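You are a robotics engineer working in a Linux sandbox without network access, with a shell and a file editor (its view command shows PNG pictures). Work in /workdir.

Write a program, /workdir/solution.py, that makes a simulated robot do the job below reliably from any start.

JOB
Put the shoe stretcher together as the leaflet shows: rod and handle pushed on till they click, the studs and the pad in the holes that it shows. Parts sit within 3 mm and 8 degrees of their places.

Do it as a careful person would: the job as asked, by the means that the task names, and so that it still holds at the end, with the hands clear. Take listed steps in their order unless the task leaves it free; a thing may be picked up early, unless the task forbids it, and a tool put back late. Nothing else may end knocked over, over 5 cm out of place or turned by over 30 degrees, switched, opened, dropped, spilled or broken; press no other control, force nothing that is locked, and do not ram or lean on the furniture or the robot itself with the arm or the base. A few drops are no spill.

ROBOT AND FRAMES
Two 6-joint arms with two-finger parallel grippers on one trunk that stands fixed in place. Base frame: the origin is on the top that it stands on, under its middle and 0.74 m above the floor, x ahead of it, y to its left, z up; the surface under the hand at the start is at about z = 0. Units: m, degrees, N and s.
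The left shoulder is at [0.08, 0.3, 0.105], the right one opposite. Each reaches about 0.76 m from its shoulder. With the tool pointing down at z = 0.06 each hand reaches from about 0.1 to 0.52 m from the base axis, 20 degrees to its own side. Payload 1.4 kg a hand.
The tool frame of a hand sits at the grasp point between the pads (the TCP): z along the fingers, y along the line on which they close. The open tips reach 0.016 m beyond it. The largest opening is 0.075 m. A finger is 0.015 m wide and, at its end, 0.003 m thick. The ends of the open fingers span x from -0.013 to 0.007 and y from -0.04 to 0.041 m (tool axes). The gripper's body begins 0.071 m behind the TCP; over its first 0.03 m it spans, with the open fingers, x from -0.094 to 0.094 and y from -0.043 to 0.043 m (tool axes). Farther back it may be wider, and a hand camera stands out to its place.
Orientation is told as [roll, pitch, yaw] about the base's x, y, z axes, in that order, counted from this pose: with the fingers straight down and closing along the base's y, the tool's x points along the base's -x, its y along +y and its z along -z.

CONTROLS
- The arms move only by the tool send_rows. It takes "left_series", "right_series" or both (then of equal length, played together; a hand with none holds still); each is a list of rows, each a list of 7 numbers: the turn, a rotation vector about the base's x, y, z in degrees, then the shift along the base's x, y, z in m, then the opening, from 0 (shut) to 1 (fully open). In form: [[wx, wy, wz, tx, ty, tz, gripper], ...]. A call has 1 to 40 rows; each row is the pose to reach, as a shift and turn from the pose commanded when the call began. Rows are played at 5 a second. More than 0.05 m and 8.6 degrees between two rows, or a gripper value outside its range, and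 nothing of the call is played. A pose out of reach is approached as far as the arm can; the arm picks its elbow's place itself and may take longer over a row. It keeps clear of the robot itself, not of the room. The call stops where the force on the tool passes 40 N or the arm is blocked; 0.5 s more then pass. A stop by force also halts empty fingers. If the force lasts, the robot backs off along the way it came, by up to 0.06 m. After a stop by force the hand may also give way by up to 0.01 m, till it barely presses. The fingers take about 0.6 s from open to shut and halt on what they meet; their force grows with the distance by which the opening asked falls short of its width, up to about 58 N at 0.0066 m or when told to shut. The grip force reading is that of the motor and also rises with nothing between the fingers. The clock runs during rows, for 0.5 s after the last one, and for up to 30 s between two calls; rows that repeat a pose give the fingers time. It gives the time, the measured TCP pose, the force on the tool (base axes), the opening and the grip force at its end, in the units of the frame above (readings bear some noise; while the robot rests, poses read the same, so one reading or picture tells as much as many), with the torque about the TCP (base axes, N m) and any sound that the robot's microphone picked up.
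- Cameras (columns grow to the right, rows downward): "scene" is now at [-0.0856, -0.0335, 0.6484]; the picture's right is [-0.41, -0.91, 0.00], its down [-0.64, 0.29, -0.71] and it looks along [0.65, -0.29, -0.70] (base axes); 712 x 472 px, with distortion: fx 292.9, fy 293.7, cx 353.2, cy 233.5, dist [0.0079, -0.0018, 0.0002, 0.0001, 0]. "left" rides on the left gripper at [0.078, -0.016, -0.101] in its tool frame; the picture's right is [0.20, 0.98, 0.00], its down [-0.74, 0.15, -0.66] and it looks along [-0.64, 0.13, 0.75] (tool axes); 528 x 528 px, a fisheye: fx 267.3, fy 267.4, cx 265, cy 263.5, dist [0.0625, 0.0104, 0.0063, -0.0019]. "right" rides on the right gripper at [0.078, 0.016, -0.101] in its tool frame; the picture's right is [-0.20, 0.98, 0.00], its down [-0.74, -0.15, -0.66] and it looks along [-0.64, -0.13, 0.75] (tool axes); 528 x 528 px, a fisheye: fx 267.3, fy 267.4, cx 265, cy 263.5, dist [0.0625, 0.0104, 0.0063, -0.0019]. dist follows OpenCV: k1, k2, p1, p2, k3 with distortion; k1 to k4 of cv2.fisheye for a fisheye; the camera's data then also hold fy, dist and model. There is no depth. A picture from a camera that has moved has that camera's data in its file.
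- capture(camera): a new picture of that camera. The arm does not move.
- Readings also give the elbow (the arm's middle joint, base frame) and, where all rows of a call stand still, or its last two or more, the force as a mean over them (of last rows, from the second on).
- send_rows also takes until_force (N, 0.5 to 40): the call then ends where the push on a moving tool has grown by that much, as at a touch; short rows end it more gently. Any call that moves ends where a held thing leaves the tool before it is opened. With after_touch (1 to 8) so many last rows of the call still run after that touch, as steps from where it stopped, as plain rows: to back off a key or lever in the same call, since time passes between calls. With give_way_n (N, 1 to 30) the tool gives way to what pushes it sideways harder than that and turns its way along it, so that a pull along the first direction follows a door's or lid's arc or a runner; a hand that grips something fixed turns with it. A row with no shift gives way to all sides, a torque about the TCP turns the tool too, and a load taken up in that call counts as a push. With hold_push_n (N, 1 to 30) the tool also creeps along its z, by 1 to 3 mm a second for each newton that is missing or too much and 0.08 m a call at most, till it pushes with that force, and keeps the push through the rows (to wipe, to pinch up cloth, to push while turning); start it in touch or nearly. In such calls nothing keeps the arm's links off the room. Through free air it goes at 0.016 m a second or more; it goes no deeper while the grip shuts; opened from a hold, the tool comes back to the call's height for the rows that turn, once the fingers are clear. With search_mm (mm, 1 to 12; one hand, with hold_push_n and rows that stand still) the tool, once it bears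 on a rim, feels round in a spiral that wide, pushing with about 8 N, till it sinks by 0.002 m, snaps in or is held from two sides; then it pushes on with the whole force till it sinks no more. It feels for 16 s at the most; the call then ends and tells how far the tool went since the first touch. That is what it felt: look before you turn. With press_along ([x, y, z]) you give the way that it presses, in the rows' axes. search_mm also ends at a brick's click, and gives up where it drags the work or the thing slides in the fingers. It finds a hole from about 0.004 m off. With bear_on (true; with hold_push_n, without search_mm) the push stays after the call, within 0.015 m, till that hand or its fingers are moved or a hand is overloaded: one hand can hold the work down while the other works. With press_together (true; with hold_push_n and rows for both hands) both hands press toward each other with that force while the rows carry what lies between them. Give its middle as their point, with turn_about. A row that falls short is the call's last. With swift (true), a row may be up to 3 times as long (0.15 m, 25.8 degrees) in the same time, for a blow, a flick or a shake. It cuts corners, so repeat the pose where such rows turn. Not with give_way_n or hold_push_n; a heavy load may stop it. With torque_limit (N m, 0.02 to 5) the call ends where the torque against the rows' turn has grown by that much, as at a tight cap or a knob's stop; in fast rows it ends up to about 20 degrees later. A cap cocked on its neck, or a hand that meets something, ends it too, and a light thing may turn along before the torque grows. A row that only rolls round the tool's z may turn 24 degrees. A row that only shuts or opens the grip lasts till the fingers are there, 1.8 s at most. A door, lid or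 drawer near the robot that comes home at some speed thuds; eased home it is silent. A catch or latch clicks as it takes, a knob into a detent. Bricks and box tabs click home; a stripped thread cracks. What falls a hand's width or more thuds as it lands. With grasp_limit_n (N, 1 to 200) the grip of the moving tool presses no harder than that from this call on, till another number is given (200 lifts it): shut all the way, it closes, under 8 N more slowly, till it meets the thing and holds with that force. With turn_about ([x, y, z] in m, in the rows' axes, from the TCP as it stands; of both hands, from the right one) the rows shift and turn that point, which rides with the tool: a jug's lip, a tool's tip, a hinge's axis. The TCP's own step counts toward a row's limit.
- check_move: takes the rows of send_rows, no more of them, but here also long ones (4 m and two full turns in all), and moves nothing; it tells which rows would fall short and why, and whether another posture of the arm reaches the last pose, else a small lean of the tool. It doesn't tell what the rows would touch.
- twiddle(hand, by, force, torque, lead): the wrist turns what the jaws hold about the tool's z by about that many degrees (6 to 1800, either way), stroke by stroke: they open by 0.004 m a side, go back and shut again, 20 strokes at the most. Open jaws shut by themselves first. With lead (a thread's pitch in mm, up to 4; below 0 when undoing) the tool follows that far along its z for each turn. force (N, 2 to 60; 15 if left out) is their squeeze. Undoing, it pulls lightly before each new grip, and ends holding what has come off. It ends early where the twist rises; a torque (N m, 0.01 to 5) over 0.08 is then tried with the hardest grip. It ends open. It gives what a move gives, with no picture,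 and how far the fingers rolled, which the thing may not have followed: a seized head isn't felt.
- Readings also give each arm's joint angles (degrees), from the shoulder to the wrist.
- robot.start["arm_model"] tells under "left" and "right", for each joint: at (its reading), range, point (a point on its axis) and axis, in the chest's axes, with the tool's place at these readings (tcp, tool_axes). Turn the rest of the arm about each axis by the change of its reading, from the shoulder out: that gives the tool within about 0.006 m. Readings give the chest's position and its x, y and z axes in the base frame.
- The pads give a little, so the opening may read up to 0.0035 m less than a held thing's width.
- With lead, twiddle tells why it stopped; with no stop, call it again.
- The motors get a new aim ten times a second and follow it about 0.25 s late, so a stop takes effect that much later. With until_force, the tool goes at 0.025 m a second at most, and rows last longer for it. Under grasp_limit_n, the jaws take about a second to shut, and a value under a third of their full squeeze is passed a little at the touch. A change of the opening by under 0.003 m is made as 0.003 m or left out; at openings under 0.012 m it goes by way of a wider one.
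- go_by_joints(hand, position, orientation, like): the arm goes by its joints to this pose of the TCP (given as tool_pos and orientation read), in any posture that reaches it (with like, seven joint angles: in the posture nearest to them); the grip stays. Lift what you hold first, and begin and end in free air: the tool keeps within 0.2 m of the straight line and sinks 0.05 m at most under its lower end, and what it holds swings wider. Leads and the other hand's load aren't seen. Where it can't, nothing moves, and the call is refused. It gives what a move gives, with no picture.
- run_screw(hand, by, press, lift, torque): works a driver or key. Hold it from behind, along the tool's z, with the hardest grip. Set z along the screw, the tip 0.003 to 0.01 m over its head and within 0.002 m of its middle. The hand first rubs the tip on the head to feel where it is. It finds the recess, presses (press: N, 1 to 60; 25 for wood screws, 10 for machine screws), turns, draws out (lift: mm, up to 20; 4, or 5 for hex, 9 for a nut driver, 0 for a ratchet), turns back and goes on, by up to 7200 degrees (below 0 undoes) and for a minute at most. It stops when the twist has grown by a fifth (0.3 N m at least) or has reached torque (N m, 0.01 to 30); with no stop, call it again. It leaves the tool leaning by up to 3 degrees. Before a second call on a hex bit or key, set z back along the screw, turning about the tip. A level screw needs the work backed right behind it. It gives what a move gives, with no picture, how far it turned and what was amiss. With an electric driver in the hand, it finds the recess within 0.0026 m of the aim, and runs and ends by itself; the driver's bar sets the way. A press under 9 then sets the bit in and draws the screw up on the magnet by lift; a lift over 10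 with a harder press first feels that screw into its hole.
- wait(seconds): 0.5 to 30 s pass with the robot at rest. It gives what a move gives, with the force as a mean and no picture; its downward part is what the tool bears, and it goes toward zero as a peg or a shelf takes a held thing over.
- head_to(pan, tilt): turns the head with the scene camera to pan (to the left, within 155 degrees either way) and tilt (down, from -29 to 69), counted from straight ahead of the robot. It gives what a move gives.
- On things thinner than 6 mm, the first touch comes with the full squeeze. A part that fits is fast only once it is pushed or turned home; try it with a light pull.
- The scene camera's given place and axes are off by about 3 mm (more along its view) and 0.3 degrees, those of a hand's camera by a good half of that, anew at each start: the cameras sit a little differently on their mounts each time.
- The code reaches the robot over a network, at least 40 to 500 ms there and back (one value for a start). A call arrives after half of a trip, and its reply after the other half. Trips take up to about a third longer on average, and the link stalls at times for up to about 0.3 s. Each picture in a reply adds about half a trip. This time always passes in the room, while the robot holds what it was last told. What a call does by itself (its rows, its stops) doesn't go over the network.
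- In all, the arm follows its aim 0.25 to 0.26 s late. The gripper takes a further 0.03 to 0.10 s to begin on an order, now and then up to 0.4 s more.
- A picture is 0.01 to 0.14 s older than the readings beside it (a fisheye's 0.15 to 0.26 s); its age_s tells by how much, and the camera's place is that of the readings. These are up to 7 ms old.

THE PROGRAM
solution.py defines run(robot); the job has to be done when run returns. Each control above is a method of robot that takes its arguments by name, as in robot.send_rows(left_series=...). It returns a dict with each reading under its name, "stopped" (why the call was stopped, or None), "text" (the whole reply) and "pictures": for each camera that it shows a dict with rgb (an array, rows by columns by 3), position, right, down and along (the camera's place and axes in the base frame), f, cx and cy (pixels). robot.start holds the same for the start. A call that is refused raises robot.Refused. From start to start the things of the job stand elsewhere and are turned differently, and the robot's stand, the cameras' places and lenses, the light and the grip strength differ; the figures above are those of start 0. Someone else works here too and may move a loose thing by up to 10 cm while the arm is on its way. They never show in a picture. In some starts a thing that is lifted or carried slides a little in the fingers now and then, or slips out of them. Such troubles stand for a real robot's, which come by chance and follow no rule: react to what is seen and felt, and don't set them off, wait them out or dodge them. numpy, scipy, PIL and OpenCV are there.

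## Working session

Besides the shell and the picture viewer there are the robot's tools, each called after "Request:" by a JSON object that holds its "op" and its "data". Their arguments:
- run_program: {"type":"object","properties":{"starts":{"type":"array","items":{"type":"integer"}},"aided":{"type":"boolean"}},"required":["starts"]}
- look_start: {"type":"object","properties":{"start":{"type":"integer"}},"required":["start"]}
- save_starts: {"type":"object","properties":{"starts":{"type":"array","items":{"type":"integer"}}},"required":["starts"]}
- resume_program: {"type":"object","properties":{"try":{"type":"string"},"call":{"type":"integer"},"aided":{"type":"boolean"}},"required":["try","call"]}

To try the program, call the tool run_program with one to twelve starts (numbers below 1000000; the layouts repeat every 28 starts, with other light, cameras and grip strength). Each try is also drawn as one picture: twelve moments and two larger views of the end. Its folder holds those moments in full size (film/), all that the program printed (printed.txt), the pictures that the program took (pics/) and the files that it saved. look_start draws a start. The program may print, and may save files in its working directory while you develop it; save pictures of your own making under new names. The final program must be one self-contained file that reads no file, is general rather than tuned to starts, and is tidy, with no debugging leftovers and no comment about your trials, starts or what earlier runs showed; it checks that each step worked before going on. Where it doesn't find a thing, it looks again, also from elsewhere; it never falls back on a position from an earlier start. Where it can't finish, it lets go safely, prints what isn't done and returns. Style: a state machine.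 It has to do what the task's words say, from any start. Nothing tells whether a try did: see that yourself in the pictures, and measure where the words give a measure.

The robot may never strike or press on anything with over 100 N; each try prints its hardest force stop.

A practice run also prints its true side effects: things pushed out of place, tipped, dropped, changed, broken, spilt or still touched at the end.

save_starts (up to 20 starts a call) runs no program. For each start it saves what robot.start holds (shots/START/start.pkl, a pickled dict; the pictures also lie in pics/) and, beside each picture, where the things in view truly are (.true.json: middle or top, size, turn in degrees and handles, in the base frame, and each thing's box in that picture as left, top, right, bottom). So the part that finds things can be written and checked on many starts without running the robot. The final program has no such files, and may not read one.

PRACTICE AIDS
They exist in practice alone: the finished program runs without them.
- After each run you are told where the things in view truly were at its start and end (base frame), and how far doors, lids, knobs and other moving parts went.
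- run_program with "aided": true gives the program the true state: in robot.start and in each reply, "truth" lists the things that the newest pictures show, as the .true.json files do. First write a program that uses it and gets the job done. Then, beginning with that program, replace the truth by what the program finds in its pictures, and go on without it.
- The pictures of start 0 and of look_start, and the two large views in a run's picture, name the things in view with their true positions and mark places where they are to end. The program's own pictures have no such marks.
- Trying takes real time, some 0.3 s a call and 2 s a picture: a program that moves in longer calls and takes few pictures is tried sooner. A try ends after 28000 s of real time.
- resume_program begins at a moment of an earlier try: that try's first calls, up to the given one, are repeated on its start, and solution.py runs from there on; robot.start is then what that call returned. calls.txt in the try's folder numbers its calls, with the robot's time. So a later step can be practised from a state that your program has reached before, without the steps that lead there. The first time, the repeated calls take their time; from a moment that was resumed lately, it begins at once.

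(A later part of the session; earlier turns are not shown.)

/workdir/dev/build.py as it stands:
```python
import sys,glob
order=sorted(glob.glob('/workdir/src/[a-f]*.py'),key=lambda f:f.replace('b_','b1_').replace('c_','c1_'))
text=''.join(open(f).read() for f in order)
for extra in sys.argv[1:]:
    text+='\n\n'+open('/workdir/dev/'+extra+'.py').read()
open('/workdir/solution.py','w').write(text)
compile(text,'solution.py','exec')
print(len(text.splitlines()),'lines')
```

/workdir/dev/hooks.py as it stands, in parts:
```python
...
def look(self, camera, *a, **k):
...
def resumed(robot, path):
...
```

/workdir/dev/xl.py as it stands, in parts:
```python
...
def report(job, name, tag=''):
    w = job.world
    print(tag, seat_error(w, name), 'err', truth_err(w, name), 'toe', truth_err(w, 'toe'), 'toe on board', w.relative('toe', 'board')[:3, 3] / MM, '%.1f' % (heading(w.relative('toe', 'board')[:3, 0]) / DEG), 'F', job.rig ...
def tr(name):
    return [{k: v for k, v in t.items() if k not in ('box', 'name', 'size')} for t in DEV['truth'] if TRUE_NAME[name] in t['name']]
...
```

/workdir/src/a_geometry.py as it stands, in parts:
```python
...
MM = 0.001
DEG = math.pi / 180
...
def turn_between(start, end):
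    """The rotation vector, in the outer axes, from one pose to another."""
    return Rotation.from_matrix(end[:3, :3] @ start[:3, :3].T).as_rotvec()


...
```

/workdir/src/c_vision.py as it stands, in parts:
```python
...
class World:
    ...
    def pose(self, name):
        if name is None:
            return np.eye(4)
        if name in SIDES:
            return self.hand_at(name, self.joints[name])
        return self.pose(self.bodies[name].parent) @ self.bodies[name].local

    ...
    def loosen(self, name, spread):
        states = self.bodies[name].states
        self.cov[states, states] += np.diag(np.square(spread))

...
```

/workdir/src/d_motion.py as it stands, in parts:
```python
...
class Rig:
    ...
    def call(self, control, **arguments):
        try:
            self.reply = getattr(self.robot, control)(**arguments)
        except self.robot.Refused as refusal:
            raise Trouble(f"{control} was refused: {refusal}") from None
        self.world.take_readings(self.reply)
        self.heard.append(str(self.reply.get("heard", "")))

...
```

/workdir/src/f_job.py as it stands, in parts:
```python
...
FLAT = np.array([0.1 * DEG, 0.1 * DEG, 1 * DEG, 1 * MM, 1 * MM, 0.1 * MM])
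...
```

View /workdir/v/b.png

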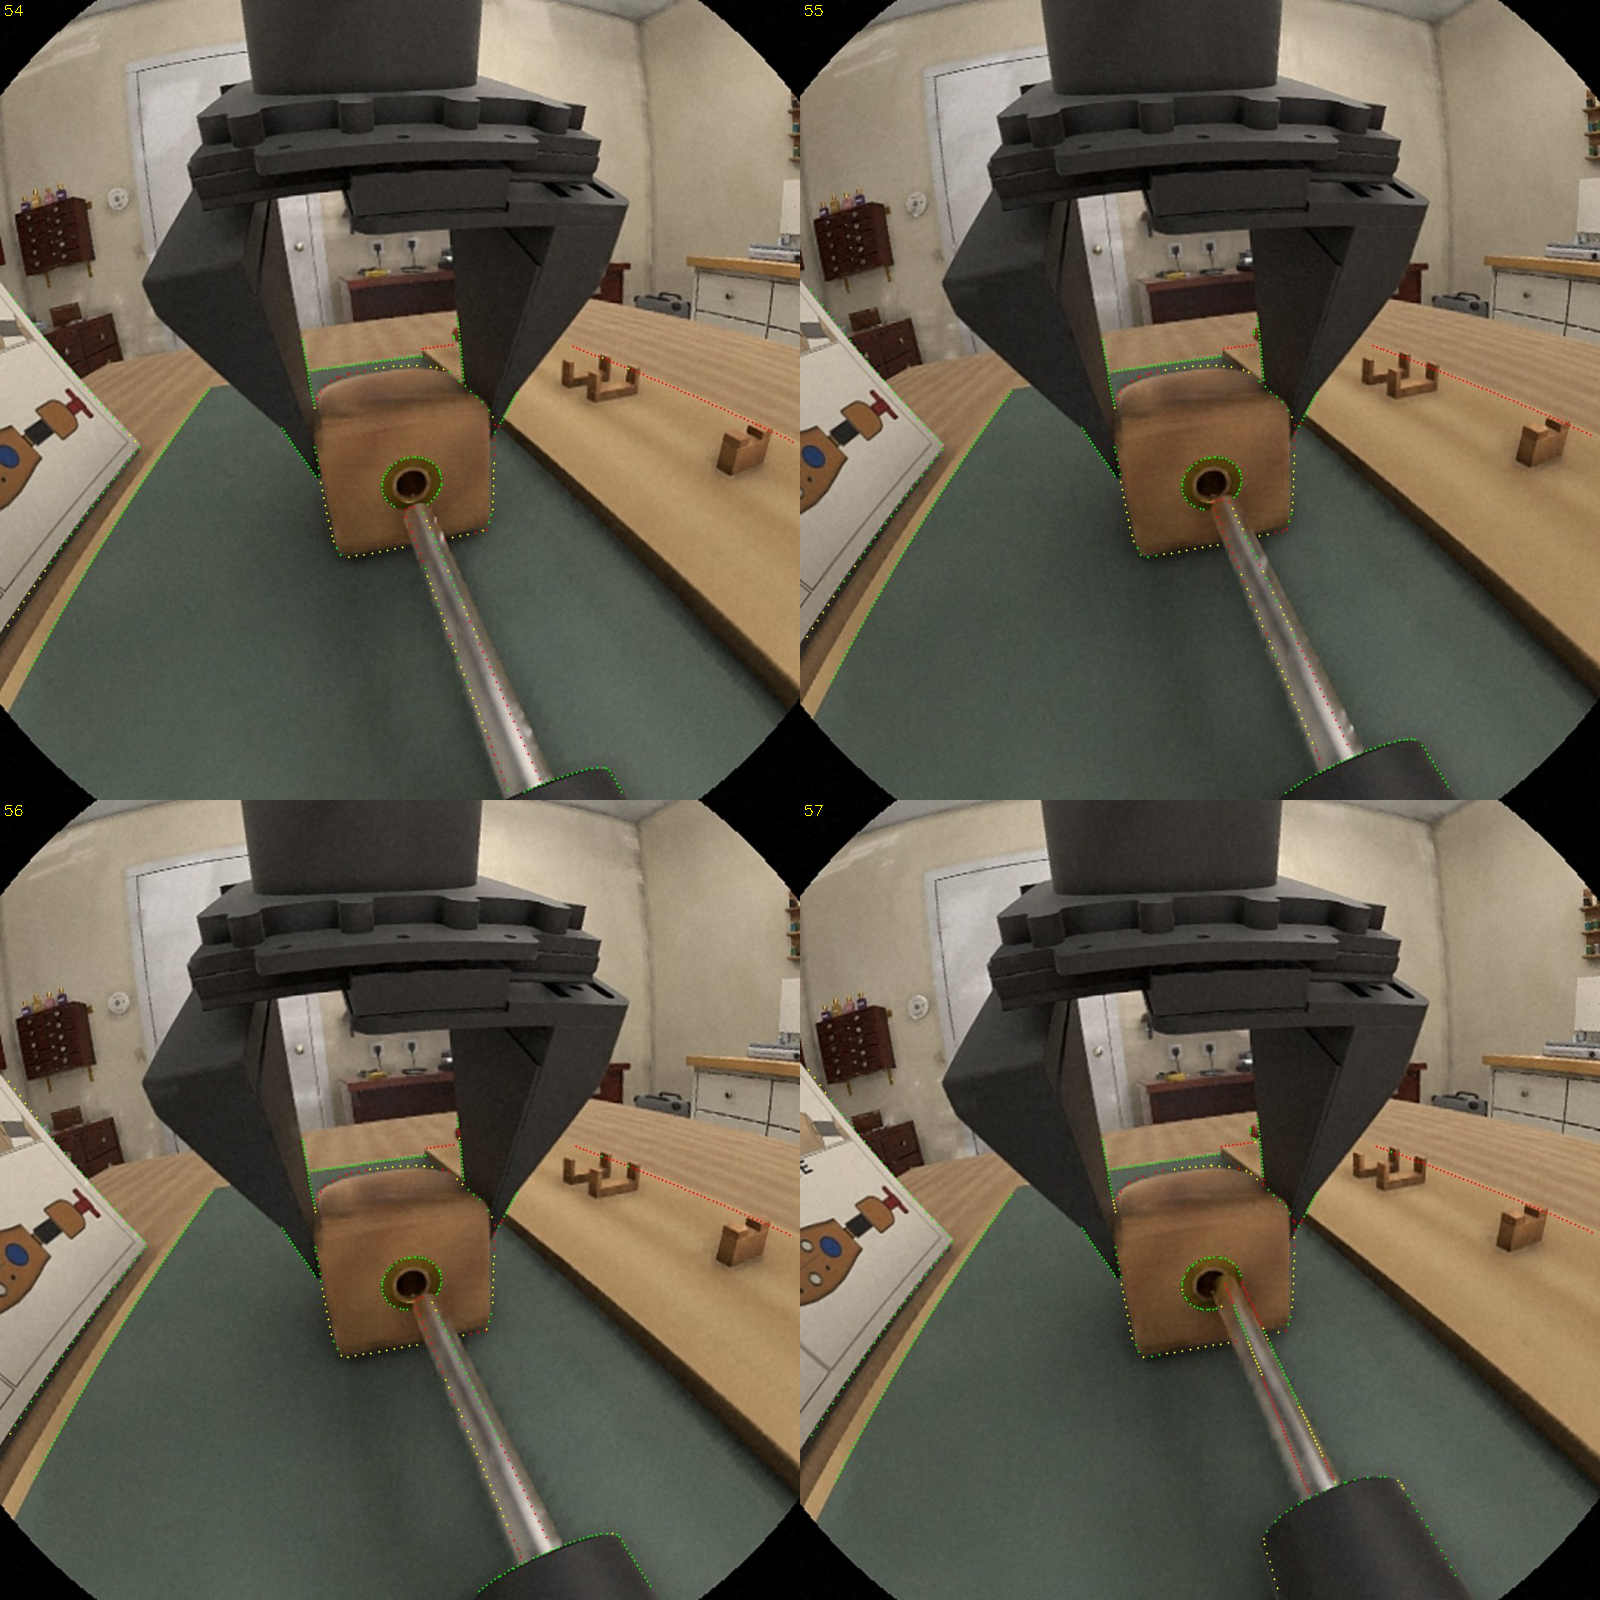

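View /workdir/v/a.png

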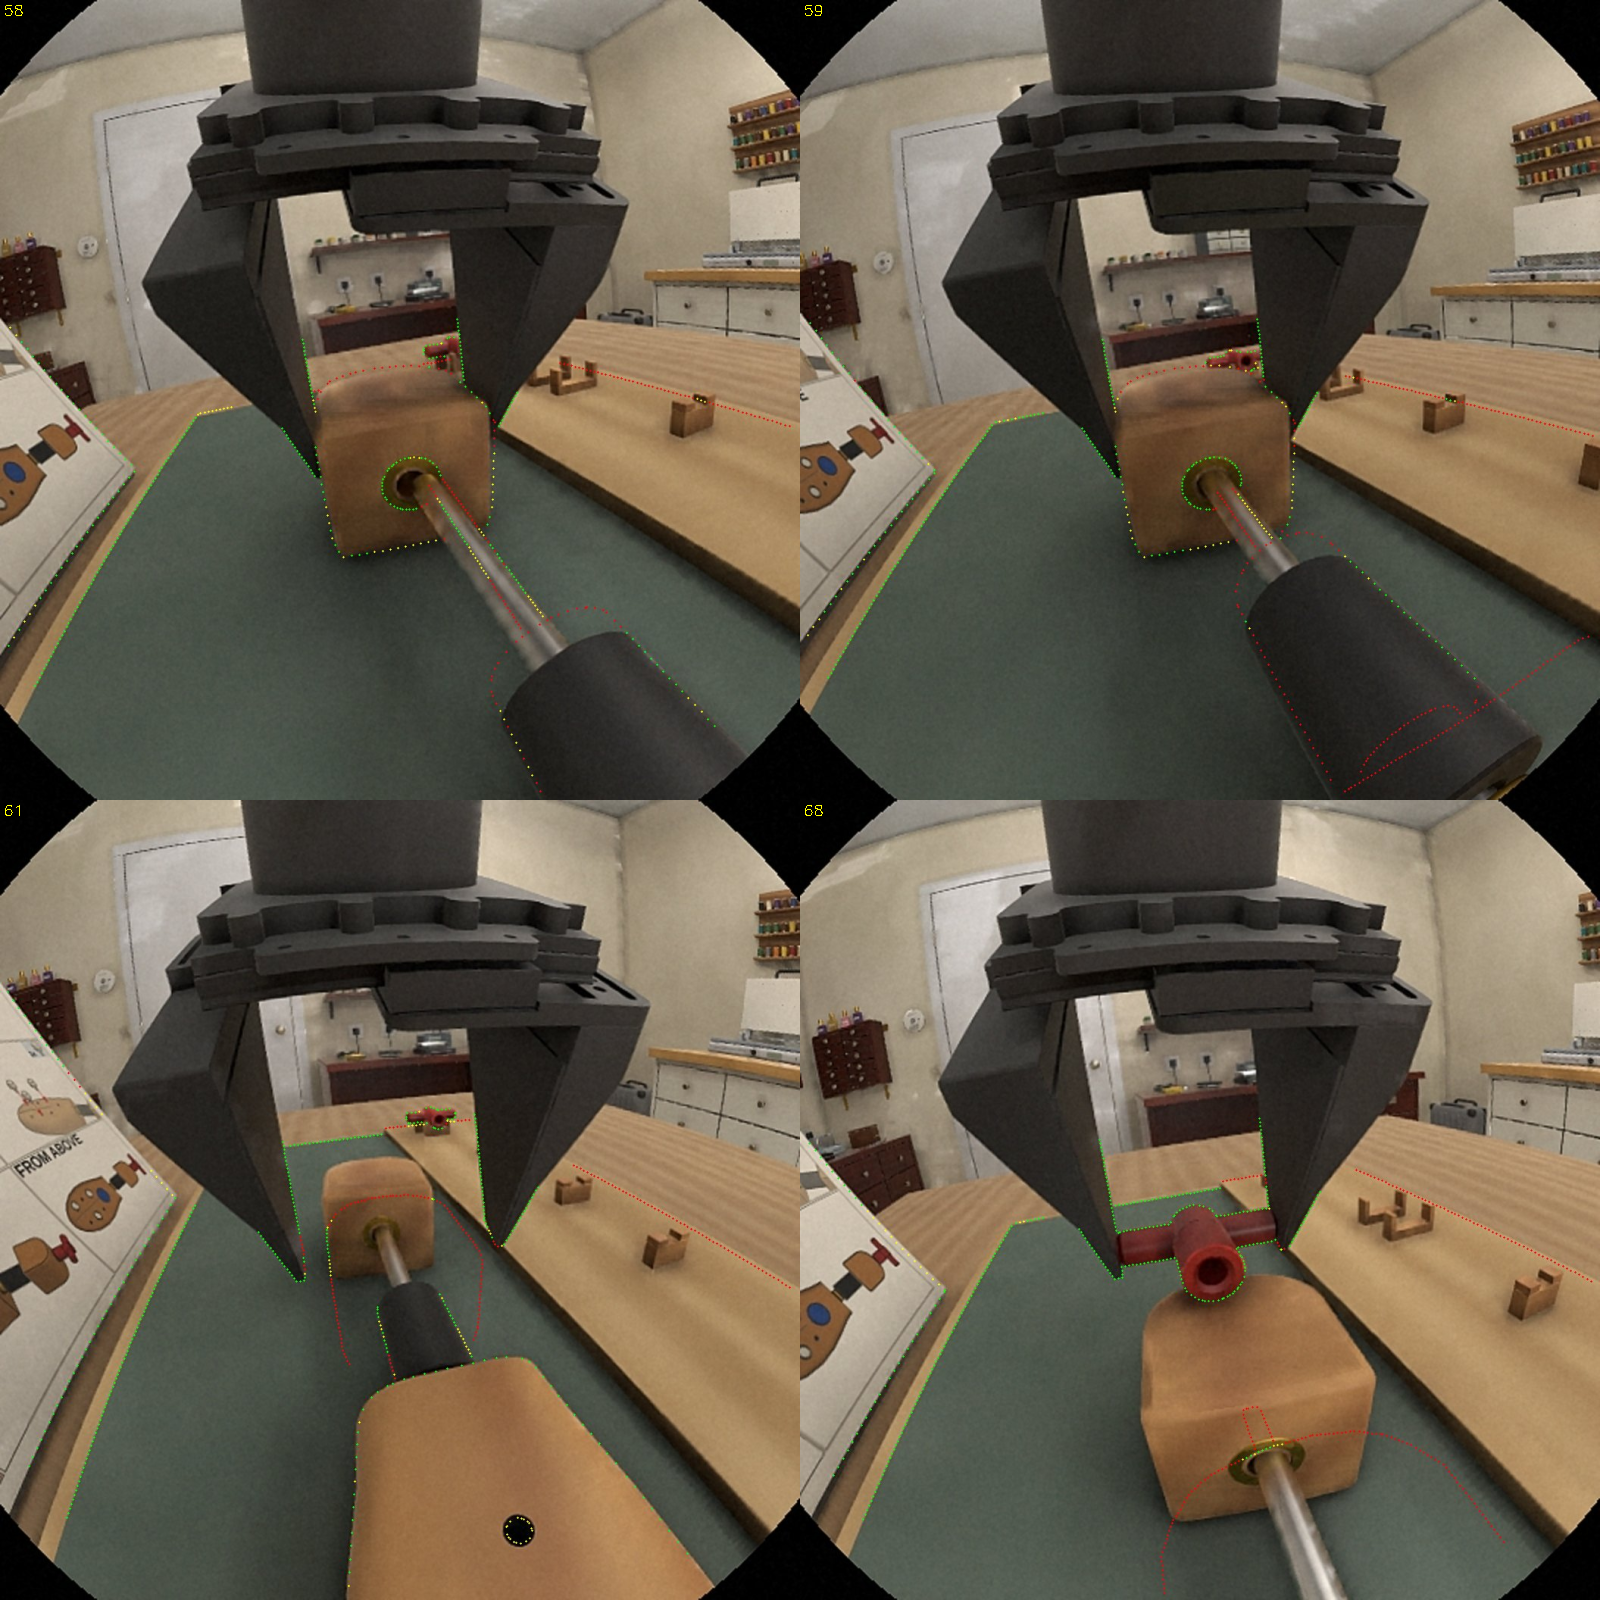

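```bash
cd /workdir && grep -l "hold_push_n\|search_mm\|press_together\|give_way" runs/*/solution.py; grep -h "blocked" runs/*/printed.txt | cut -c1-300 | sort | uniq -c; for r in runs/00[3-9]* runs/01[01]*; do echo "== $r"; cut -c1-170 $r/printed.txt | tail -6; done; head -30 runs/017*/calls.txt
```

```text
      1    [185] send_rows stopped=stopped in row 4 (left hand): the arm was blocked (hand on something outside); the commanded pose is now the measured one stops so far: 1 | stopped in row 4 (left hand): the arm was blocked (hand on something outside); the commanded pose is now the measured one ["left join
      1 <run_path>.Trouble: a move was stopped: stopped in row 4 (left hand): the arm was blocked (hand on something outside); the commanded pose is now the measured one
== runs/003_start2
== runs/004_start2
he1 t 35.9 r [0.6036, -0.3605, 0.0909] [0.5, -31.3, -16.7] F [-7.1, 1.0, -2.0] M [-0.03, -0.03, 0.05] o 0.075 0.1 stop None
   err [-0.0004 -0.0005  0.0089] [ 0.  -1.4  0.6] [-5.5, 46.2, 0.0, 50.3, 52.6, 95.3, 9.6] [-5.5 46.2 50.4 52.5  5.3  9.6]
he2 t 38.1 r [0.6046, -0.3587, 0.0699] [25.0, -14.1, -79.3] F [7.0, -1.1, 1.1] M [-0.04, 0.07, -0.02] o 0.075 0.0 stop None
   err [ 0.0006  0.0013 -0.0121] [0.1 1.6 0.7] [-9.2, 41.7, 0.0, 64.3, 45.7, 93.7, 66.0] [-9.2 41.8 64.3 45.7  3.6 66. ]
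he3 t 41.8 r [0.6042, -0.3613, 0.0932] [-25.9, -15.6, 45.8] F [-1.4, -0.2, 0.0] M [0.03, -0.02, 0.01] o 0.075 0.0 stop None
   err [ 0.0002 -0.0013  0.0112] [ 1.3 -0.3 -0.5] [-1.1, 44.9, 0.0, 53.8, 52.0, 96.9, -45.1] [ -1.1  44.9  53.9  52.    7.  -45.1]
== runs/005_start2
g t 66.3 r [0.3788, -0.2838, 0.096] [0.4, 0.6, 43.2] F [-0.9, 0.0, -1.7] M [0.01, -0.07, 0.05] o 0.008 0.1 stop None
g t 68.0 r [0.3792, -0.2837, 0.0963] [0.4, 0.5, 43.2] F [-1.0, -0.3, -1.6] M [-0.03, -0.05, -0.02] o 0.015 0.0 stop None
g t 69.6 r [0.379, -0.2836, 0.0965] [0.4, 0.6, 43.2] F [-0.6, 0.3, -1.4] M [0.03, -0.02, 0.02] o 0.022 0.1 stop None
g t 71.1 r [0.3791, -0.2837, 0.0965] [0.5, 0.5, 43.1] F [-0.7, -1.1, -1.0] M [-0.03, -0.03, 0.0] o 0.034 0.1 stop None
g t 72.8 r [0.3791, -0.2834, 0.0965] [0.4, 0.5, 43.1] F [-0.6, -0.5, -1.2] M [0.01, -0.03, -0.02] o 0.045 0.1 stop None
g t 74.5 r [0.3792, -0.2836, 0.0967] [0.4, 0.5, 43.2] F [-0.2, -0.4, 0.2] M [0.0, -0.03, 0.04] o 0.06 0.0 stop None
== runs/006_start2
[  0. -10. -28.] dq [-1.42  6.48  5.56  5.68 11.86 -2.42] dp [-64.8 -50.1 -44.4] p [0.4013, -0.2272, 0.0213] F [6.2, 7.5, 25.1] M [0.13, -0.11, -0.02] 
    F_board [-1.3  9.6 25.1] moved [ 0.1  0.8  0.6  1.6 -0.6 -0.2] [-8.6 -7.7 -5.4]
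[  0.   0. -28.] dq [-0.29  5.96  3.98 -4.74  6.33 -0.03] dp [-13.  -21.8 -53.4] p [0.4046, -0.2249, 0.0214] F [0.7, 0.5, 25.8] M [0.03, 0.09, 0.02] 
    F_board [ 0.1  0.9 25.8] moved [ 0.3  0.8  0.4  1.  -0.8 -0. ] [-8.  -3.7 -5.3]
[0. 0. 0.] dq [-0.17 -0.14 -0.04 -1.29  1.14  0.03] dp [ 6.4 -3.7 -0.3] p [0.4064, -0.2245, 0.027] F [-1.9, 0.6, -0.5] M [0.03, 0.04, 0.0] 
    F_board [-1.7 -1.  -0.5] moved [ 0.2  0.1  0.   1.3 -1.1 -0. ] [-7.1 -2.2  0.3]
== runs/007_start0
right_grasp_force: 0.1
right_joint angles: [-3.8, 51.1, 0.0, 41.7, 54.4, 91.1, 31.2]
right_elbow: [0.285, -0.315, 0.2711]
chest position: [0.0001, -0.0001, 0.1049]
chest axes: [[1.0, 0.0, 0.0], [0.0, 1.0, 0.0], [0.0, 0.0, 1.0]]
head pan, tilt: [-24.2, 44.7]
== runs/008_start0
z+1      err [-0.2 -0.7  3.2] lag [ 0.13  1.   -1.37  0.97  0.23  0.15] [-4.4, 0.3, -1.7] [-5.3, 0.02, -2.04] [0.02, -0.03, 0.02]
z+1      err [ 0.2 -0.5  4.8] lag [ 0.11  1.18 -1.45  1.14  0.23  0.13] [-4.9, 0.4, -1.8] [-6.11, 0.29, -1.89] [0.0, -0.03, 0.04]
home     err [ 0.2 -0.4  4.8] lag [ 0.1   1.18 -1.46  1.14  0.23  0.12] [-4.8, -0.5, -1.6] None [-0.03, -0.05, 0.03]
home     err [ 0.2 -1.2  5.4] lag [ 0.17  1.08 -1.13  0.91  0.21  0.1 ] [3.4, -0.6, 1.3] None [0.01, 0.02, 0.0]
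home     err [ 0.3 -0.8  5. ] lag [ 0.14  1.08 -1.23  1.01  0.25  0.15] [0.1, 0.8, -0.1] None [0.03, 0.01, 0.0]
home     err [ 0.3 -0.8  4.9] lag [ 0.14  1.1  -1.28  1.04  0.25  0.15] [-0.8, 0.0, 0.5] None [-0.02, 0.0, 0.04]
== runs/009_start0
x-1    err [ 0.9 -0.2 -5.2] aim [37.31 60.3  67.39] q [38.5 59.5 67.9] lag [ 0.  -1.2  0.8 -0.5  0.1 -0.1] 0.0 [0.2439, -0.3129, 0.3121] [4.31, -0.06, 1.24]
x-1    err [ 0.6 -0.3 -5.2] aim [37.02 60.79 67.2 ] q [38.1 60.2 67.6] lag [-0.  -1.1  0.6 -0.4  0.1 -0.1] 0.0 [0.242, -0.3128, 0.313] [4.93, -0.21, 1.2]
x-1    err [ 0.4  0.  -5.4] aim [36.72 61.26 67.01] q [37.7 60.8 67.3] lag [-0.  -1.   0.5 -0.3  0.1 -0.1] 0.0 [0.2411, -0.3129, 0.314] [4.46, -0.62, 1.05]
x-1    err [-0.3  0.1 -5.8] aim [36.43 61.74 66.83] q [37.3 61.6 67. ] lag [-0.  -0.9  0.1 -0.2  0.1 -0.2] 0.0 [0.2389, -0.3132, 0.315] [4.72, -0.28, 1.43]
x-1    err [ 0.7  0.1 -5.8] aim [36.14 62.21 66.65] q [37.2 61.6 67. ] lag [-0.  -1.1  0.6 -0.3  0.1 -0.2] 0.0 [0.2389, -0.3132, 0.315] [3.57, -0.21, 0.86]
x-1    err [ 0.1  0.3 -6.1] aim [35.86 62.67 66.48] q [36.8 62.4 66.7] lag [-0.  -0.9  0.3 -0.2  0.  -0.2] 0.0 [0.2382, -0.3129, 0.316] [4.12, -0.21, 0.73]
== runs/010_start6
    points = carry(self.pose(name), box(np.arange(*xs, 0.012), np.arange(*ys, 0.012), (z,)))
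                   ~~~~~~~~~^^^^^^
  File "solution.py", line 570, in pose
    return self.pose(self.bodies[name].parent) @ self.bodies[name].local
           ~~~~~~~~~~~~~~~~~~~~~~~~~~~~~~~~~~~~^~~~~~~~~~~~~~~~~~~~~~~~~
ValueError: matmul: Input operand 1 does not have enough dimensions (has 0, gufunc core with signature (n?,k),(k,m?)->(n?,m?) requires 1)
== runs/011_start6
0.006 at [21.1 -0.7 -3.4] tilt [-0.5  2. ] [ 0.3 -4.8 -3.2] [-0.5 -5.3 -0.5] [4.5, -1.6, 0.1]
   [49] send_rows stopped=None right joints allow a turn about the tool's z of: [50.0, -180.0] ["right joints allow a turn about the tool's z of"]
   moved since reading 0.4839345118540084
  look 26 [50] right board 1.00/106 rack 0.00/51 leaflet 1.00/61 toe 0.75/67 heel 0.95/19 rod 0.43/161 spacer 0.82/40
-0.002 at [21.2 -0.4 -3.6] tilt [-1.2  3.4] [ 0.2 -4.8 -3.6] [-0.6 -5.  -0.5] [6.1, -2.6, 0.5]
CHECKPOINT entered call 50
1 0.2 s capture
2 1.6 s capture
3 6.8 s send_rows
4 7.2 s capture
5 9.4 s send_rows
6 9.7 s capture
7 14.2 s send_rows
8 14.5 s capture
9 19.0 s send_rows
10 19.4 s capture
11 22.0 s send_rows
12 25.9 s send_rows
13 28.4 s send_rows
14 28.7 s capture
15 31.7 s send_rows
16 34.8 s send_rows
17 35.1 s capture
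18 37.5 s send_rows
19 37.9 s capture
20 42.3 s send_rows
21 42.6 s capture
22 47.0 s send_rows
23 47.4 s capture
24 49.9 s send_rows
25 52.0 s send_rows
26 52.4 s capture
27 57.7 s send_rows
28 58.0 s capture
29 62.5 s send_rows
30 62.9 s capturecut: runs/003_start2/printed.txt: No such file or directory
```

```bash
cd /workdir && time python3 dev/t19.py 2>&1 | tail -90
```

```text
== 0 yaw -45 heel rel yaw -35
   left hold 0.2 rod - spacer - heel - handle - stud1 2.5 stud2 3.5 stud3 4.6 pad 4.9 t 0.5
   right hold 0.2 rod 0.5 spacer 0.8 heel - handle 1.4 stud1 0.5 stud2 0.4 stud3 0.3 pad 0.3 t 1.6
== 1 yaw -50 heel rel yaw -158
   left hold 0.2 rod - spacer - heel - handle - stud1 0.5 stud2 0.5 stud3 0.8 pad 1.4 t 1.0
   right hold 1.4 rod 0.3 spacer 0.6 heel - handle 0.5 stud1 0.3 stud2 0.3 stud3 0.4 pad 0.3 t 2.2
== 2 yaw -47 heel rel yaw 178
   left hold 0.2 rod 3.9 spacer - heel - handle - stud1 0.6 stud2 0.6 stud3 1.4 pad 1.1 t 0.9
   right hold 1.1 rod 0.2 spacer 0.5 heel - handle 0.3 stud1 0.3 stud2 0.4 stud3 0.6 pad 0.3 t 2.1
== 3 yaw -90 heel rel yaw -73
   left hold 0.2 rod - spacer - heel - handle - stud1 3.1 stud2 3.1 stud3 5.4 pad 5.3 t 0.8
   right hold 2.6 rod 0.6 spacer 0.5 heel 0.3 handle 0.3 stud1 0.3 stud2 0.3 stud3 0.4 pad 0.3 t 2.1
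== 4 yaw 0 heel rel yaw -45
   left hold 0.4 rod 1.0 spacer - heel - handle - stud1 0.3 stud2 0.5 stud3 0.8 pad 0.4 t 1.0
   right hold 0.2 rod 1.8 spacer - heel - handle - stud1 0.8 stud2 0.6 stud3 2.2 pad 2.2 t 1.9
== 5 yaw -45 heel rel yaw -48
   left hold 0.6 rod 0.8 spacer - heel - handle - stud1 0.7 stud2 0.3 stud3 0.5 pad 0.5 t 1.1
   right hold 1.8 rod 0.3 spacer 0.6 heel - handle 0.5 stud1 0.7 stud2 0.3 stud3 0.5 pad 0.3 t 2.3
== 6 yaw -45 heel rel yaw 54
   left hold 0.2 rod - spacer - heel - handle - stud1 0.6 stud2 0.8 stud3 1.7 pad 2.2 t 0.9
   right hold 0.5 rod 0.3 spacer 0.6 heel 2.4 handle 0.8 stud1 0.3 stud2 0.3 stud3 0.3 pad 0.3 t 2.0
== 7 yaw -7 heel rel yaw -129
   left hold 0.4 rod 1.0 spacer - heel - handle - stud1 0.3 stud2 0.4 stud3 0.7 pad 0.5 t 1.2
   right hold 0.2 rod 1.2 spacer - heel - handle - stud1 0.5 stud2 0.6 stud3 1.3 pad 1.7 t 2.2
== 8 yaw -45 heel rel yaw -110
   left hold 0.2 rod - spacer - heel - handle - stud1 0.5 stud2 0.5 stud3 1.3 pad 1.8 t 1.0
   right hold 0.9 rod 0.5 spacer 0.9 heel - handle 0.9 stud1 0.3 stud2 0.3 stud3 0.4 pad 0.4 t 2.1
== 9 yaw -44 heel rel yaw -164
   left hold 0.2 rod - spacer - heel - handle - stud1 2.8 stud2 4.4 stud3 6.0 pad 6.7 t 0.4
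   right hold 0.2 rod 0.5 spacer 0.8 heel - handle - stud1 0.4 stud2 0.3 stud3 0.3 pad 0.3 t 1.6
== 10 yaw -45 heel rel yaw 112
   left hold 0.3 rod 3.0 spacer - heel - handle - stud1 0.4 stud2 0.5 stud3 0.8 pad 0.9 t 1.1
   right hold 0.9 rod 0.2 spacer 0.6 heel - handle 0.5 stud1 0.3 stud2 0.3 stud3 0.3 pad 0.3 t 2.3
== 11 yaw -45 heel rel yaw -154
   left hold 0.2 rod - spacer - heel - handle - stud1 0.6 stud2 0.7 stud3 1.5 pad 1.9 t 1.0
   right hold 0.6 rod 0.3 spacer 0.6 heel - handle 0.8 stud1 0.3 stud2 0.3 stud3 0.3 pad 0.3 t 2.2
== 12 yaw 0 heel rel yaw 0
   left hold 0.4 rod 1.0 spacer - heel - handle - stud1 0.3 stud2 0.5 stud3 0.8 pad 0.4 t 1.1
   right hold 0.2 rod 1.8 spacer - heel - handle - stud1 0.8 stud2 0.6 stud3 2.2 pad 2.2 t 2.0
== 13 yaw -47 heel rel yaw -46
   left hold 0.2 rod - spacer - heel - handle - stud1 0.7 stud2 1.6 stud3 2.5 pad 2.5 t 0.7
   right hold 0.6 rod 0.3 spacer 0.6 heel - handle 0.5 stud1 0.3 stud2 0.4 stud3 0.5 pad 0.3 t 1.9
== 14 yaw -7 heel rel yaw 172
   left hold 0.5 rod 1.0 spacer - heel - handle - stud1 0.3 stud2 0.4 stud3 0.8 pad 0.4 t 1.2
   right hold 0.2 rod 1.1 spacer 3.9 heel - handle - stud1 0.5 stud2 0.6 stud3 0.9 pad 1.2 t 2.2
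== 15 yaw -44 heel rel yaw 85
   left hold 0.2 rod - spacer - heel - handle - stud1 0.7 stud2 1.8 stud3 2.1 pad 1.9 t 0.7
   right hold 0.6 rod 0.3 spacer 0.6 heel 2.1 handle 0.5 stud1 0.4 stud2 0.5 stud3 0.5 pad 0.3 t 1.9
== 16 yaw -44 heel rel yaw 53
   left hold 0.2 rod 5.4 spacer - heel - handle - stud1 0.5 stud2 0.7 stud3 1.3 pad 1.4 t 1.1
   right hold 0.7 rod 0.3 spacer 0.6 heel - handle 0.5 stud1 0.3 stud2 0.3 stud3 0.3 pad 0.3 t 2.4
== 17 yaw -90 heel rel yaw -69
   left hold 0.2 rod - spacer - heel - handle - stud1 2.9 stud2 2.8 stud3 5.1 pad 5.0 t 0.9
   right hold 2.9 rod 0.7 spacer 0.5 heel 0.5 handle 0.3 stud1 0.3 stud2 0.3 stud3 0.4 pad 0.3 t 2.2
== 18 yaw -45 heel rel yaw -60
   left hold 0.2 rod - spacer - heel - handle - stud1 0.7 stud2 1.8 stud3 2.4 pad 2.1 t 0.8
   right hold 0.5 rod 0.3 spacer 0.6 heel - handle 0.5 stud1 0.4 stud2 0.5 stud3 0.5 pad 0.3 t 2.1
== 19 yaw -45 heel rel yaw -95
   left hold 0.2 rod - spacer - heel - handle - stud1 1.8 stud2 2.6 stud3 3.9 pad 3.9 t 0.6
   right hold 0.3 rod 0.5 spacer 0.6 heel - handle 0.8 stud1 0.5 stud2 0.5 stud3 0.3 pad 0.3 t 1.9
== 20 yaw 0 heel rel yaw 76
   left hold 1.5 rod 0.7 spacer - heel - handle - stud1 0.3 stud2 0.3 stud3 0.3 pad 0.3 t 1.5
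   right hold 0.9 rod 0.7 spacer 1.5 heel - handle - stud1 0.4 stud2 0.5 stud3 0.5 pad 0.8 t 2.8
== 21 yaw -44 heel rel yaw -171
   left hold 0.2 rod - spacer - heel - handle - stud1 2.5 stud2 4.4 stud3 5.1 pad 5.2 t 0.5
   right hold 0.2 rod 0.5 spacer 0.8 heel - handle 1.8 stud1 0.5 stud2 0.3 stud3 0.3 pad 0.3 t 1.9
== 22 yaw -48 heel rel yaw -32
   left hold 0.2 rod - spacer - heel - handle - stud1 0.6 stud2 1.4 stud3 2.1 pad 2.2 t 0.8
   right hold 0.7 rod 0.3 spacer 0.6 heel - handle 0.5 stud1 0.3 stud2 0.4 stud3 0.5 pad 0.3 t 2.1
== 23 yaw -48 heel rel yaw 98
   left hold 0.2 rod - spacer - heel - handle - stud1 0.5 stud2 0.8 stud3 1.7 pad 2.3 t 0.9
   right hold 1.0 rod 0.5 spacer 0.9 heel - handle 0.9 stud1 0.3 stud2 0.3 stud3 0.4 pad 0.5 t 2.1
== 24 yaw -90 heel rel yaw 20
   left hold 0.2 rod - spacer - heel - handle - stud1 3.1 stud2 3.1 stud3 5.4 pad 5.3 t 0.9
   right hold 2.6 rod 0.6 spacer 0.5 heel 0.3 handle 0.3 stud1 0.3 stud2 0.3 stud3 0.4 pad 0.3 t 2.2
== 25 yaw 0 heel rel yaw 128
   left hold 1.5 rod 0.7 spacer - heel - handle - stud1 0.3 stud2 0.3 stud3 0.3 pad 0.3 t 1.4
   right hold 0.9 rod 0.7 spacer 1.5 heel - handle - stud1 0.4 stud2 0.5 stud3 0.5 pad 0.8 t 2.6
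== 26 yaw -46 heel rel yaw 173
   left hold 0.2 rod - spacer - heel - handle - stud1 2.6 stud2 4.4 stud3 5.4 pad 5.7 t 0.4
   right hold 0.2 rod 0.5 spacer 0.8 heel - handle 1.7 stud1 0.5 stud2 0.4 stud3 0.3 pad 0.3 t 1.6
== 27 yaw 0 heel rel yaw 158
   left hold 1.5 rod 0.7 spacer - heel - handle - stud1 0.3 stud2 0.3 stud3 0.3 pad 0.3 t 1.4
   right hold 0.9 rod 0.7 spacer 1.5 heel - handle - stud1 0.4 stud2 0.5 stud3 0.5 pad 0.8 t 2.6
real	1m0.444s
user	1m2.416s
sys	0m0.270s
```

```bash
cd /workdir && cat > dev/x6.py <<'EOF'
def run(robot):
    job = resumed(robot, '/workdir/runs/017_start6/ck_aligned.pkl'); w = job.world; rig = job.rig
    axis = w.pose('toe')[:3, 0]
    report(job, 'heel', 'before')
    t0 = w.pose('right')
    rig.call('send_rows', right_series=[[0] * 7] * 3, hold_push_n=8, search_mm=4, press_along=[float(v) for v in -axis])
    print(rig.reply['text'])
    R = w.pose('toe')[:3, :3]
    print((w.pose('right')[:3, 3] - t0[:3, 3]) @ R / MM, turn_between(t0, w.pose('right')) @ R / DEG)
    w.loosen('toe', 2 * FLAT)
    job.look('right'); report(job, 'heel', 'after'); print(tr('heel'), tr('toe'))
    rig.call('send_rows', right_series=[[0] * 7] * 3, hold_push_n=8, press_along=[float(v) for v in -axis])
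    print(rig.reply['text'])
    print((w.pose('right')[:3, 3] - t0[:3, 3]) @ R / MM, turn_between(t0, w.pose('right')) @ R / DEG)
    job.look('right'); report(job, 'heel', 'after'); print(tr('heel'), tr('toe'))
EOF
python3 dev/build.py hooks xl x6
```

```text
1467 lines
```

Request:
{"op": "resume_program", "data": {"try": "017_start6", "call": 135, "aided": true}}

```text
start 6: the program ran to its end; ended at 313 s after 4 calls; force stops 0; side effects: ss board is still touched; ss toe is still touched; ss heel is still touched; picture: runs/019_start6/film.png
truly, at the start (base frame, m): stretcher toe block middle [0.351, -0.082, 0.031], turned 127.0 degrees; length spacer middle [0.45, -0.378, 0.035], turned -45.0 degrees; stretcher heel block middle [0.65, -0.306, 0.032], turned 9.0 degrees; bunion stud middle [0.156, -0.113, 0.032], turned -45.0 degrees; bunion stud middle [0.19, -0.147, 0.032], turned -45.0 degrees; bunion stud middle [0.223, -0.181, 0.032], turned -45.0 degrees; instep pad middle [0.216, -0.088, 0.032], turned -45.0 degrees; stretcher rod middle [0.344, -0.272, 0.033], turned -135.0 degrees; parts rack middle [0.361, -0.276, 0.021], turned -45.0 degrees; shoe stretcher project board middle [0.424, -0.212, 0.005], turned -45.0 degrees; shoe stretcher leaflet middle [0.611, -0.002, 0.133], turned -45.0 degrees
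truly, at the end (base frame, m): stretcher toe block middle [0.333, -0.064, 0.031], turned 93.0 degrees; length spacer middle [0.405, -0.138, 0.032], turned -46.0 degrees; stretcher heel block middle [0.492, -0.225, 0.037], turned -50.0 degrees; bunion stud middle [0.155, -0.113, 0.032], turned -45.0 degrees; bunion stud middle [0.189, -0.147, 0.032], turned -45.0 degrees; bunion stud middle [0.223, -0.181, 0.032], turned -45.0 degrees; instep pad middle [0.216, -0.088, 0.032], turned -45.0 degrees; stretcher rod middle [0.422, -0.155, 0.033], turned -136.0 degrees; stretcher handle middle [0.54, -0.434, 0.034], turned -69.0 degrees; shoe stretcher project board middle [0.424, -0.212, 0.005], turned -45.0 degrees; parts rack middle [0.361, -0.276, 0.021], turned -45.0 degrees; shoe stretcher leaflet middle [0.611, -0.002, 0.133], turned -45.0 degrees
elbow: [0.087, 0.2562, 0.3669]
right_tool_pos: [0.4767, -0.2056, 0.0484]
right_orientation: [1.4, -38.9, -51.3]
right_ft_force: [4.1, -8.8, 4.4]
right_mean force: [5.81, -5.51, 2.67]
right_moment: [-0.12, -0.02, 0.07]
right_opening: 0.0513
right_grasp_force: 49.7
right_joint angles: [21.6, 25.8, 0.0, 93.0, 46.1, 126.3, 67.4]
right_elbow: [0.1861, -0.25, 0.3431]
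right joints allow a turn about the tool's z of: [40.0, -190.0]
the right tool went since the first touch: [-0.0028, 0.005, 0.001]
chest position: [0.0001, 0.0001, 0.1052]
chest axes: [[1.0, 0.0, 0.0002], [0.0, 1.0, 0.0], [-0.0002, 0.0, 1.0]]
head pan, tilt: [-38.1, 54.0]
[-25.8   3.2  -1.3] [  0.7 -10.6  -3.6]
  look 57 [137] right board 0.85/82 rack 0.03/61 leaflet 0.94/52 heel 0.54/104 rod 0.38/53 spacer 0.45/69
after at [62.4  7.8  0.8] tilt [-1.8 12.4] err [-3.9 -5.9 -0. ] toe [10.8  1.1 -0.6] toe on board [-82.4  42.6  23. ] -3.5 F [4.1, -8.8, 4.4] [-1.4, 0.9, 12.0]
[{'centre': [0.492, -0.225, 0.037], 'yaw': -50.0, 'tilt': 10, 'foot_top_z': [0.009, 0.065]}] [{'centre': [0.333, -0.064, 0.031], 'yaw': 130.0, 'tilt': 90, 'foot_top_z': [0.009, 0.053]}]
clock: 312.2
left_tool_pos: [0.2814, -0.0299, 0.0359]
left_orientation: [0.8, -41.3, -50.1]
left_ft_force: [-1.0, 1.1, 12.9]
left_mean force: [-1.57, 0.85, 12.98]
left_moment: [-0.02, -0.09, 0.04]
left_opening: 0.0568
left_grasp_force: 4.3
left_joint angles: [58.0, 6.9, 0.0, 125.6, 6.6, 96.0, 5.9]
left_elbow: [0.087, 0.2562, 0.3669]
right_tool_pos: [0.4767, -0.2056, 0.0484]
right_orientation: [1.4, -38.9, -51.3]
right_ft_force: [4.3, -7.5, 5.5]
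right_mean force: [5.57, -7.8, 5.78]
right_moment: [-0.13, -0.03, 0.08]
right_opening: 0.0513
right_grasp_force: 49.6
right_joint angles: [21.6, 25.8, 0.0, 93.0, 46.2, 126.3, 67.4]
right_elbow: [0.1861, -0.25, 0.3431]
right joints allow a turn about the tool's z of: [40.0, -190.0]
chest position: [0.0001, 0.0001, 0.1052]
chest axes: [[1.0, 0.0, 0.0002], [0.0, 1.0, -0.0001], [-0.0002, 0.0001, 1.0]]
head pan, tilt: [-38.1, 54.0]
[-25.2   3.2  -0.1] [  1.1 -11.5  -4. ]
  look 58 [139] right board 0.90/83 rack 0.03/61 leaflet 0.92/53 heel 0.59/102 rod 0.38/53 spacer 0.43/69
after at [62.8  7.6  0.7] tilt [-1.8 12.6] err [-4.  -5.8 -0. ] toe [10.4  1.9 -0.6] toe on board [-82.8  43.3  23. ] -3.6 F [4.3, -7.5, 5.5] [-1.0, 1.1, 12.9]
[{'centre': [0.492, -0.225, 0.037], 'yaw': -50.0, 'tilt': 10, 'foot_top_z': [0.009, 0.065]}] [{'centre': [0.333, -0.064, 0.031], 'yaw': 93.0, 'tilt': 90, 'foot_top_z': [0.009, 0.053]}]
```

```bash
cd /workdir && cat dev/x5.py; cut -c1-200 runs/018*/printed.txt | head -70
```

```text
def run(robot):
    job = resumed(robot, '/workdir/runs/015_start6/ck_aligned.pkl'); w = job.world; rig = job.rig
    np.set_printoptions(precision=2)
    rig.settle('right', shift(.03 * EZ) @ w.pose('right'))
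    rig.settle('right', w.pose('right'))
    print('q', w.joints['right'] / DEG)
    for j in (3, 4, 5, 0, 1, 2):
        a0 = rig.aim['right'].copy(); q0 = w.joints['right'].copy(); r0 = np.delete(np.array(rig.reply['right_joint angles']), 2)
        for s in (.2, .4, .6, .9, 1.2, .9, .6, .3, 0, -.3, -.6, 0):
            rig.play({'right': [a0 + s * DEG * np.eye(6)[j]] * 2})
            print(j + 1, s, (w.joints['right'] - q0) / DEG, np.delete(np.array(rig.reply['right_joint angles']), 2) - r0)
q [ 6.93 40.04 60.82 72.86  7.8  52.67]
4 0.2 [ 0.   -0.01  0.29 -0.06  0.04  0.03] [-0.1  0.   0.3 -0.1  0.   0. ]
4 0.4 [ 0.02  0.04 -0.16  0.62  0.01  0.08] [ 0.   0.  -0.2  0.6  0.   0. ]
4 0.6 [-0.04  0.06 -0.24  0.62  0.08  0.02] [-0.1  0.  -0.2  0.6  0.   0. ]
4 0.9 [-0.04  0.06 -0.19  0.71  0.06  0.04] [-0.1  0.  -0.1  0.6  0.   0. ]
4 1.2 [-0.1   0.08  0.08  0.7   0.02  0.02] [-0.2  0.   0.1  0.7  0.   0. ]
4 0.9 [-0.07  0.03  0.09  0.96  0.06  0.08] [-0.1  0.   0.1  1.   0.   0. ]
4 0.6 [-0.02  0.1  -0.03  0.79  0.02  0.09] [-0.1  0.   0.1  0.7  0.   0. ]
4 0.3 [-0.03  0.04  0.07  0.61  0.04  0.06] [-0.1  0.   0.1  0.6  0.   0. ]
4 0 [ 0.08  0.02 -0.25  0.6   0.02  0.03] [ 0.   0.  -0.2  0.5  0.   0.1]
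4 -0.3 [-0.01  0.07 -0.73  0.04  0.04  0.1 ] [-0.1  0.  -0.6 -0.1  0.   0. ]
4 -0.6 [-0.06  0.05 -0.7   0.02  0.03  0.05] [-0.1  0.  -0.7 -0.1  0.   0. ]
4 0 [-0.06  0.04 -0.09 -0.44  0.01  0.07] [-0.1  0.  -0.1 -0.4  0.   0.1]
5 0.2 [0. 0. 0. 0. 0. 0.] [ 0.   0.   0.   0.   0.  -0.1]
5 0.4 [-0.01  0.12 -0.55  0.8   0.15 -0.06] [ 0.   0.  -0.4  0.7  0.1 -0.1]
5 0.6 [-0.02  0.13 -0.61  0.8   0.24  0.02] [-0.1  0.  -0.4  0.7  0.1 -0.1]
5 0.9 [-0.    0.07 -0.58  0.79  0.59 -0.06] [ 0.   0.  -0.5  0.7  0.5 -0.1]
5 1.2 [ 0.03  0.01 -0.5   0.75  0.95 -0.03] [ 0.   0.  -0.5  0.7  0.9 -0.1]
5 0.9 [ 0.03 -0.02 -0.44  0.64  0.89 -0.04] [ 0.   0.  -0.5  0.6  0.9 -0.1]
5 0.6 [ 0.1   0.06 -0.58  0.79  0.96  0.03] [ 0.   0.  -0.5  0.7  0.9 -0.1]
5 0.3 [ 0.03  0.   -0.17  0.25  0.69 -0.06] [ 0.   0.  -0.2  0.2  0.7 -0.1]
5 0 [ 0.03  0.01 -0.19  0.35  0.25 -0.04] [ 0.   0.  -0.2  0.3  0.2 -0.1]
5 -0.3 [ 0.05  0.08 -0.31  0.48 -0.18 -0.01] [ 0.   0.  -0.2  0.3 -0.3 -0.1]
5 -0.6 [ 0.1   0.01 -0.24  0.49 -0.18  0.04] [ 0.1  0.  -0.2  0.4 -0.3 -0.1]
5 0 [ 0.03  0.05 -0.36  0.64 -0.13 -0.02] [ 0.   0.  -0.3  0.5 -0.2 -0.1]
6 0.2 [ 0.    0.   -0.03  0.02  0.    0.  ] [0. 0. 0. 0. 0. 0.]
6 0.4 [-0.03  0.04 -0.03  0.16  0.01  0.29] [0.  0.  0.  0.2 0.  0.3]
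6 0.6 [-0.03  0.07 -0.1   0.2   0.01  0.29] [0.  0.  0.  0.2 0.  0.3]
6 0.9 [ 0.07 -0.    0.02  0.08  0.2   0.57] [0.1 0.  0.  0.2 0.2 0.6]
6 1.2 [-0.04  0.06 -0.11  0.19 -0.01  0.67] [-0.1  0.   0.   0.2  0.   0.7]
6 0.9 [-0.04  0.06 -0.11  0.19 -0.01  0.67] [-0.1  0.   0.   0.2  0.   0.7]
6 0.6 [ 0.06 -0.02  0.18 -0.05  0.21  0.66] [0.  0.  0.2 0.  0.2 0.7]
6 0.3 [-0.03  0.01 -0.17  0.43  0.21  0.31] [ 0.   0.  -0.1  0.5  0.2  0.3]
6 0 [-0.05  0.03 -0.15  0.4   0.21  0.28] [-0.1  0.  -0.1  0.5  0.2  0.3]
6 -0.3 [-0.03  0.04 -0.16  0.41  0.21  0.31] [ 0.   0.  -0.1  0.5  0.2  0.3]
6 -0.6 [-0.04 -0.01 -0.2   0.37  0.25 -0.12] [-0.1  0.  -0.3  0.5  0.2 -0.1]
6 0 [-0.07  0.1  -0.42  0.33  0.13 -0.06] [-0.1  0.  -0.2  0.2  0.1  0. ]
1 0.2 [ 0.15 -0.04  0.07 -0.03 -0.01 -0.05] [ 0.2  0.  -0.1  0.1  0.  -0.1]
1 0.4 [ 0.27 -0.03  0.04 -0.01  0.01  0.07] [ 0.3  0.  -0.1  0.1  0.   0. ]
1 0.6 [ 0.36 -0.03  0.07 -0.05 -0.01 -0.04] [ 0.4  0.1 -0.1  0.1  0.  -0.1]
1 0.9 [ 0.73  0.02 -0.06  0.04  0.    0.03] [ 0.7  0.  -0.1  0.1  0.   0. ]
1 1.2 [ 0.94 -0.06  0.1  -0.12 -0.06  0.03] [ 1.   0.1 -0.1  0.1  0.   0. ]
1 0.9 [ 0.87 -0.09  0.15 -0.13 -0.05  0.05] [ 0.9  0.  -0.1  0.1  0.   0. ]
1 0.6 [ 0.71 -0.14  0.27 -0.2  -0.06  0.  ] [ 0.7  0.  -0.1  0.1  0.   0. ]
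1 0.3 [ 0.57 -0.11  0.18 -0.15 -0.05  0.05] [ 0.6  0.  -0.1  0.1  0.   0. ]
1 0 [ 0.31 -0.08  0.18 -0.17 -0.05  0.1 ] [ 0.3  0.  -0.1  0.   0.   0. ]
1 -0.3 [ 0.07 -0.1   0.24 -0.13  0.01  0.07] [0.1 0.  0.  0.  0.  0. ]
1 -0.6 [-0.28 -0.23  0.61 -0.38  0.    0.02] [-0.2  0.   0.2  0.   0.   0. ]
1 0 [-0.03 -0.06  0.35 -0.13  0.    0.19] [0.  0.  0.1 0.1 0.  0.2]
2 0.2 [ 0.01  0.    0.02 -0.02  0.    0.01] [0. 0. 0. 0. 0. 0.]
2 0.4 [ 0.02 -0.08  0.47 -0.39  0.    0.02] [ 0.   0.   0.4 -0.4  0.   0. ]
2 0.6 [-0.04 -0.08  0.7  -0.63 -0.   -0.04] [ 0.   0.   0.7 -0.7  0.   0. ]
2 0.9 [ 0.01  0.11  0.55 -0.17 -0.01 -0.02] [ 0.   0.2  0.5 -0.1  0.   0. ]
2 1.2 [ 0.    0.22  0.45 -0.31  0.02  0.05] [ 0.   0.3  0.5 -0.3  0.   0. ]
2 0.9 [ 0.    0.22  0.38 -0.11 -0.01 -0.03] [ 0.   0.3  0.4 -0.1  0.   0. ]
2 0.6 [ 0.    0.23  0.09  0.1  -0.06  0.06] [0.  0.3 0.1 0.1 0.  0. ]
2 0.3 [ 0.07  0.24 -0.09 -0.07  0.06 -0.02] [ 0.1  0.4 -0.3  0.   0.1  0. ]
2 0 [ 0.04  0.22  0.17 -0.45  0.08  0.03] [ 0.   0.2  0.3 -0.6  0.1  0. ]
2 -0.3 [-0.02  0.11  0.35 -0.17  0.1   0.02] [ 0.   0.3  0.3 -0.1  0.1 -0.1]
2 -0.6 [-0.03 -0.28  0.51 -0.52  0.04 -0.07] [ 0.  -0.1  0.4 -0.5  0.1 -0.1]
2 0 [ 0.01 -0.21  0.44 -0.15  0.06  0.02] [ 0.  -0.1  0.4 -0.1  0.1  0. ]
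3 0.2 [ 0.07  0.08 -0.02 -0.19  0.03  0.05] [ 0.1  0.   0.1 -0.3  0.   0. ]
3 0.4 [ 0.04  0.03  0.05 -0.23  0.02  0.02] [ 0.   0.   0.1 -0.3  0.   0. ]
3 0.6 [ 0.06  0.11  0.37  0.02 -0.    0.03] [ 0.1  0.   0.5 -0.1  0.  -0.1]
3 0.9 [ 0.05  0.07  0.4   0.02 -0.    0.02] [ 0.1  0.   0.5 -0.1  0.   0. ]
3 1.2 [ 0.01  0.05  0.71 -0.19  0.05 -0.01] [ 0.   0.   0.8 -0.3  0.  -0.1]
3 0.9 [-0.    0.07  0.66 -0.1  -0.03 -0.01] [ 0.   0.   0.7 -0.2  0.  -0.1]
3 0.6 [ 0.01  0.11 -0.42  0.39  0.06  0.02] [ 0.   0.1 -0.4  0.3  0.  -0.1]
3 0.3 [-0.01  0.14 -0.5   0.37 -0.   -0.01] [ 0.   0.  -0.4  0.2  0.   0. ]
3 0 [-0.11  0.06 -0.63  0.01 -0.18 -0.38] [-0.1  0.  -0.6  0.  -0.2 -0.4]
```

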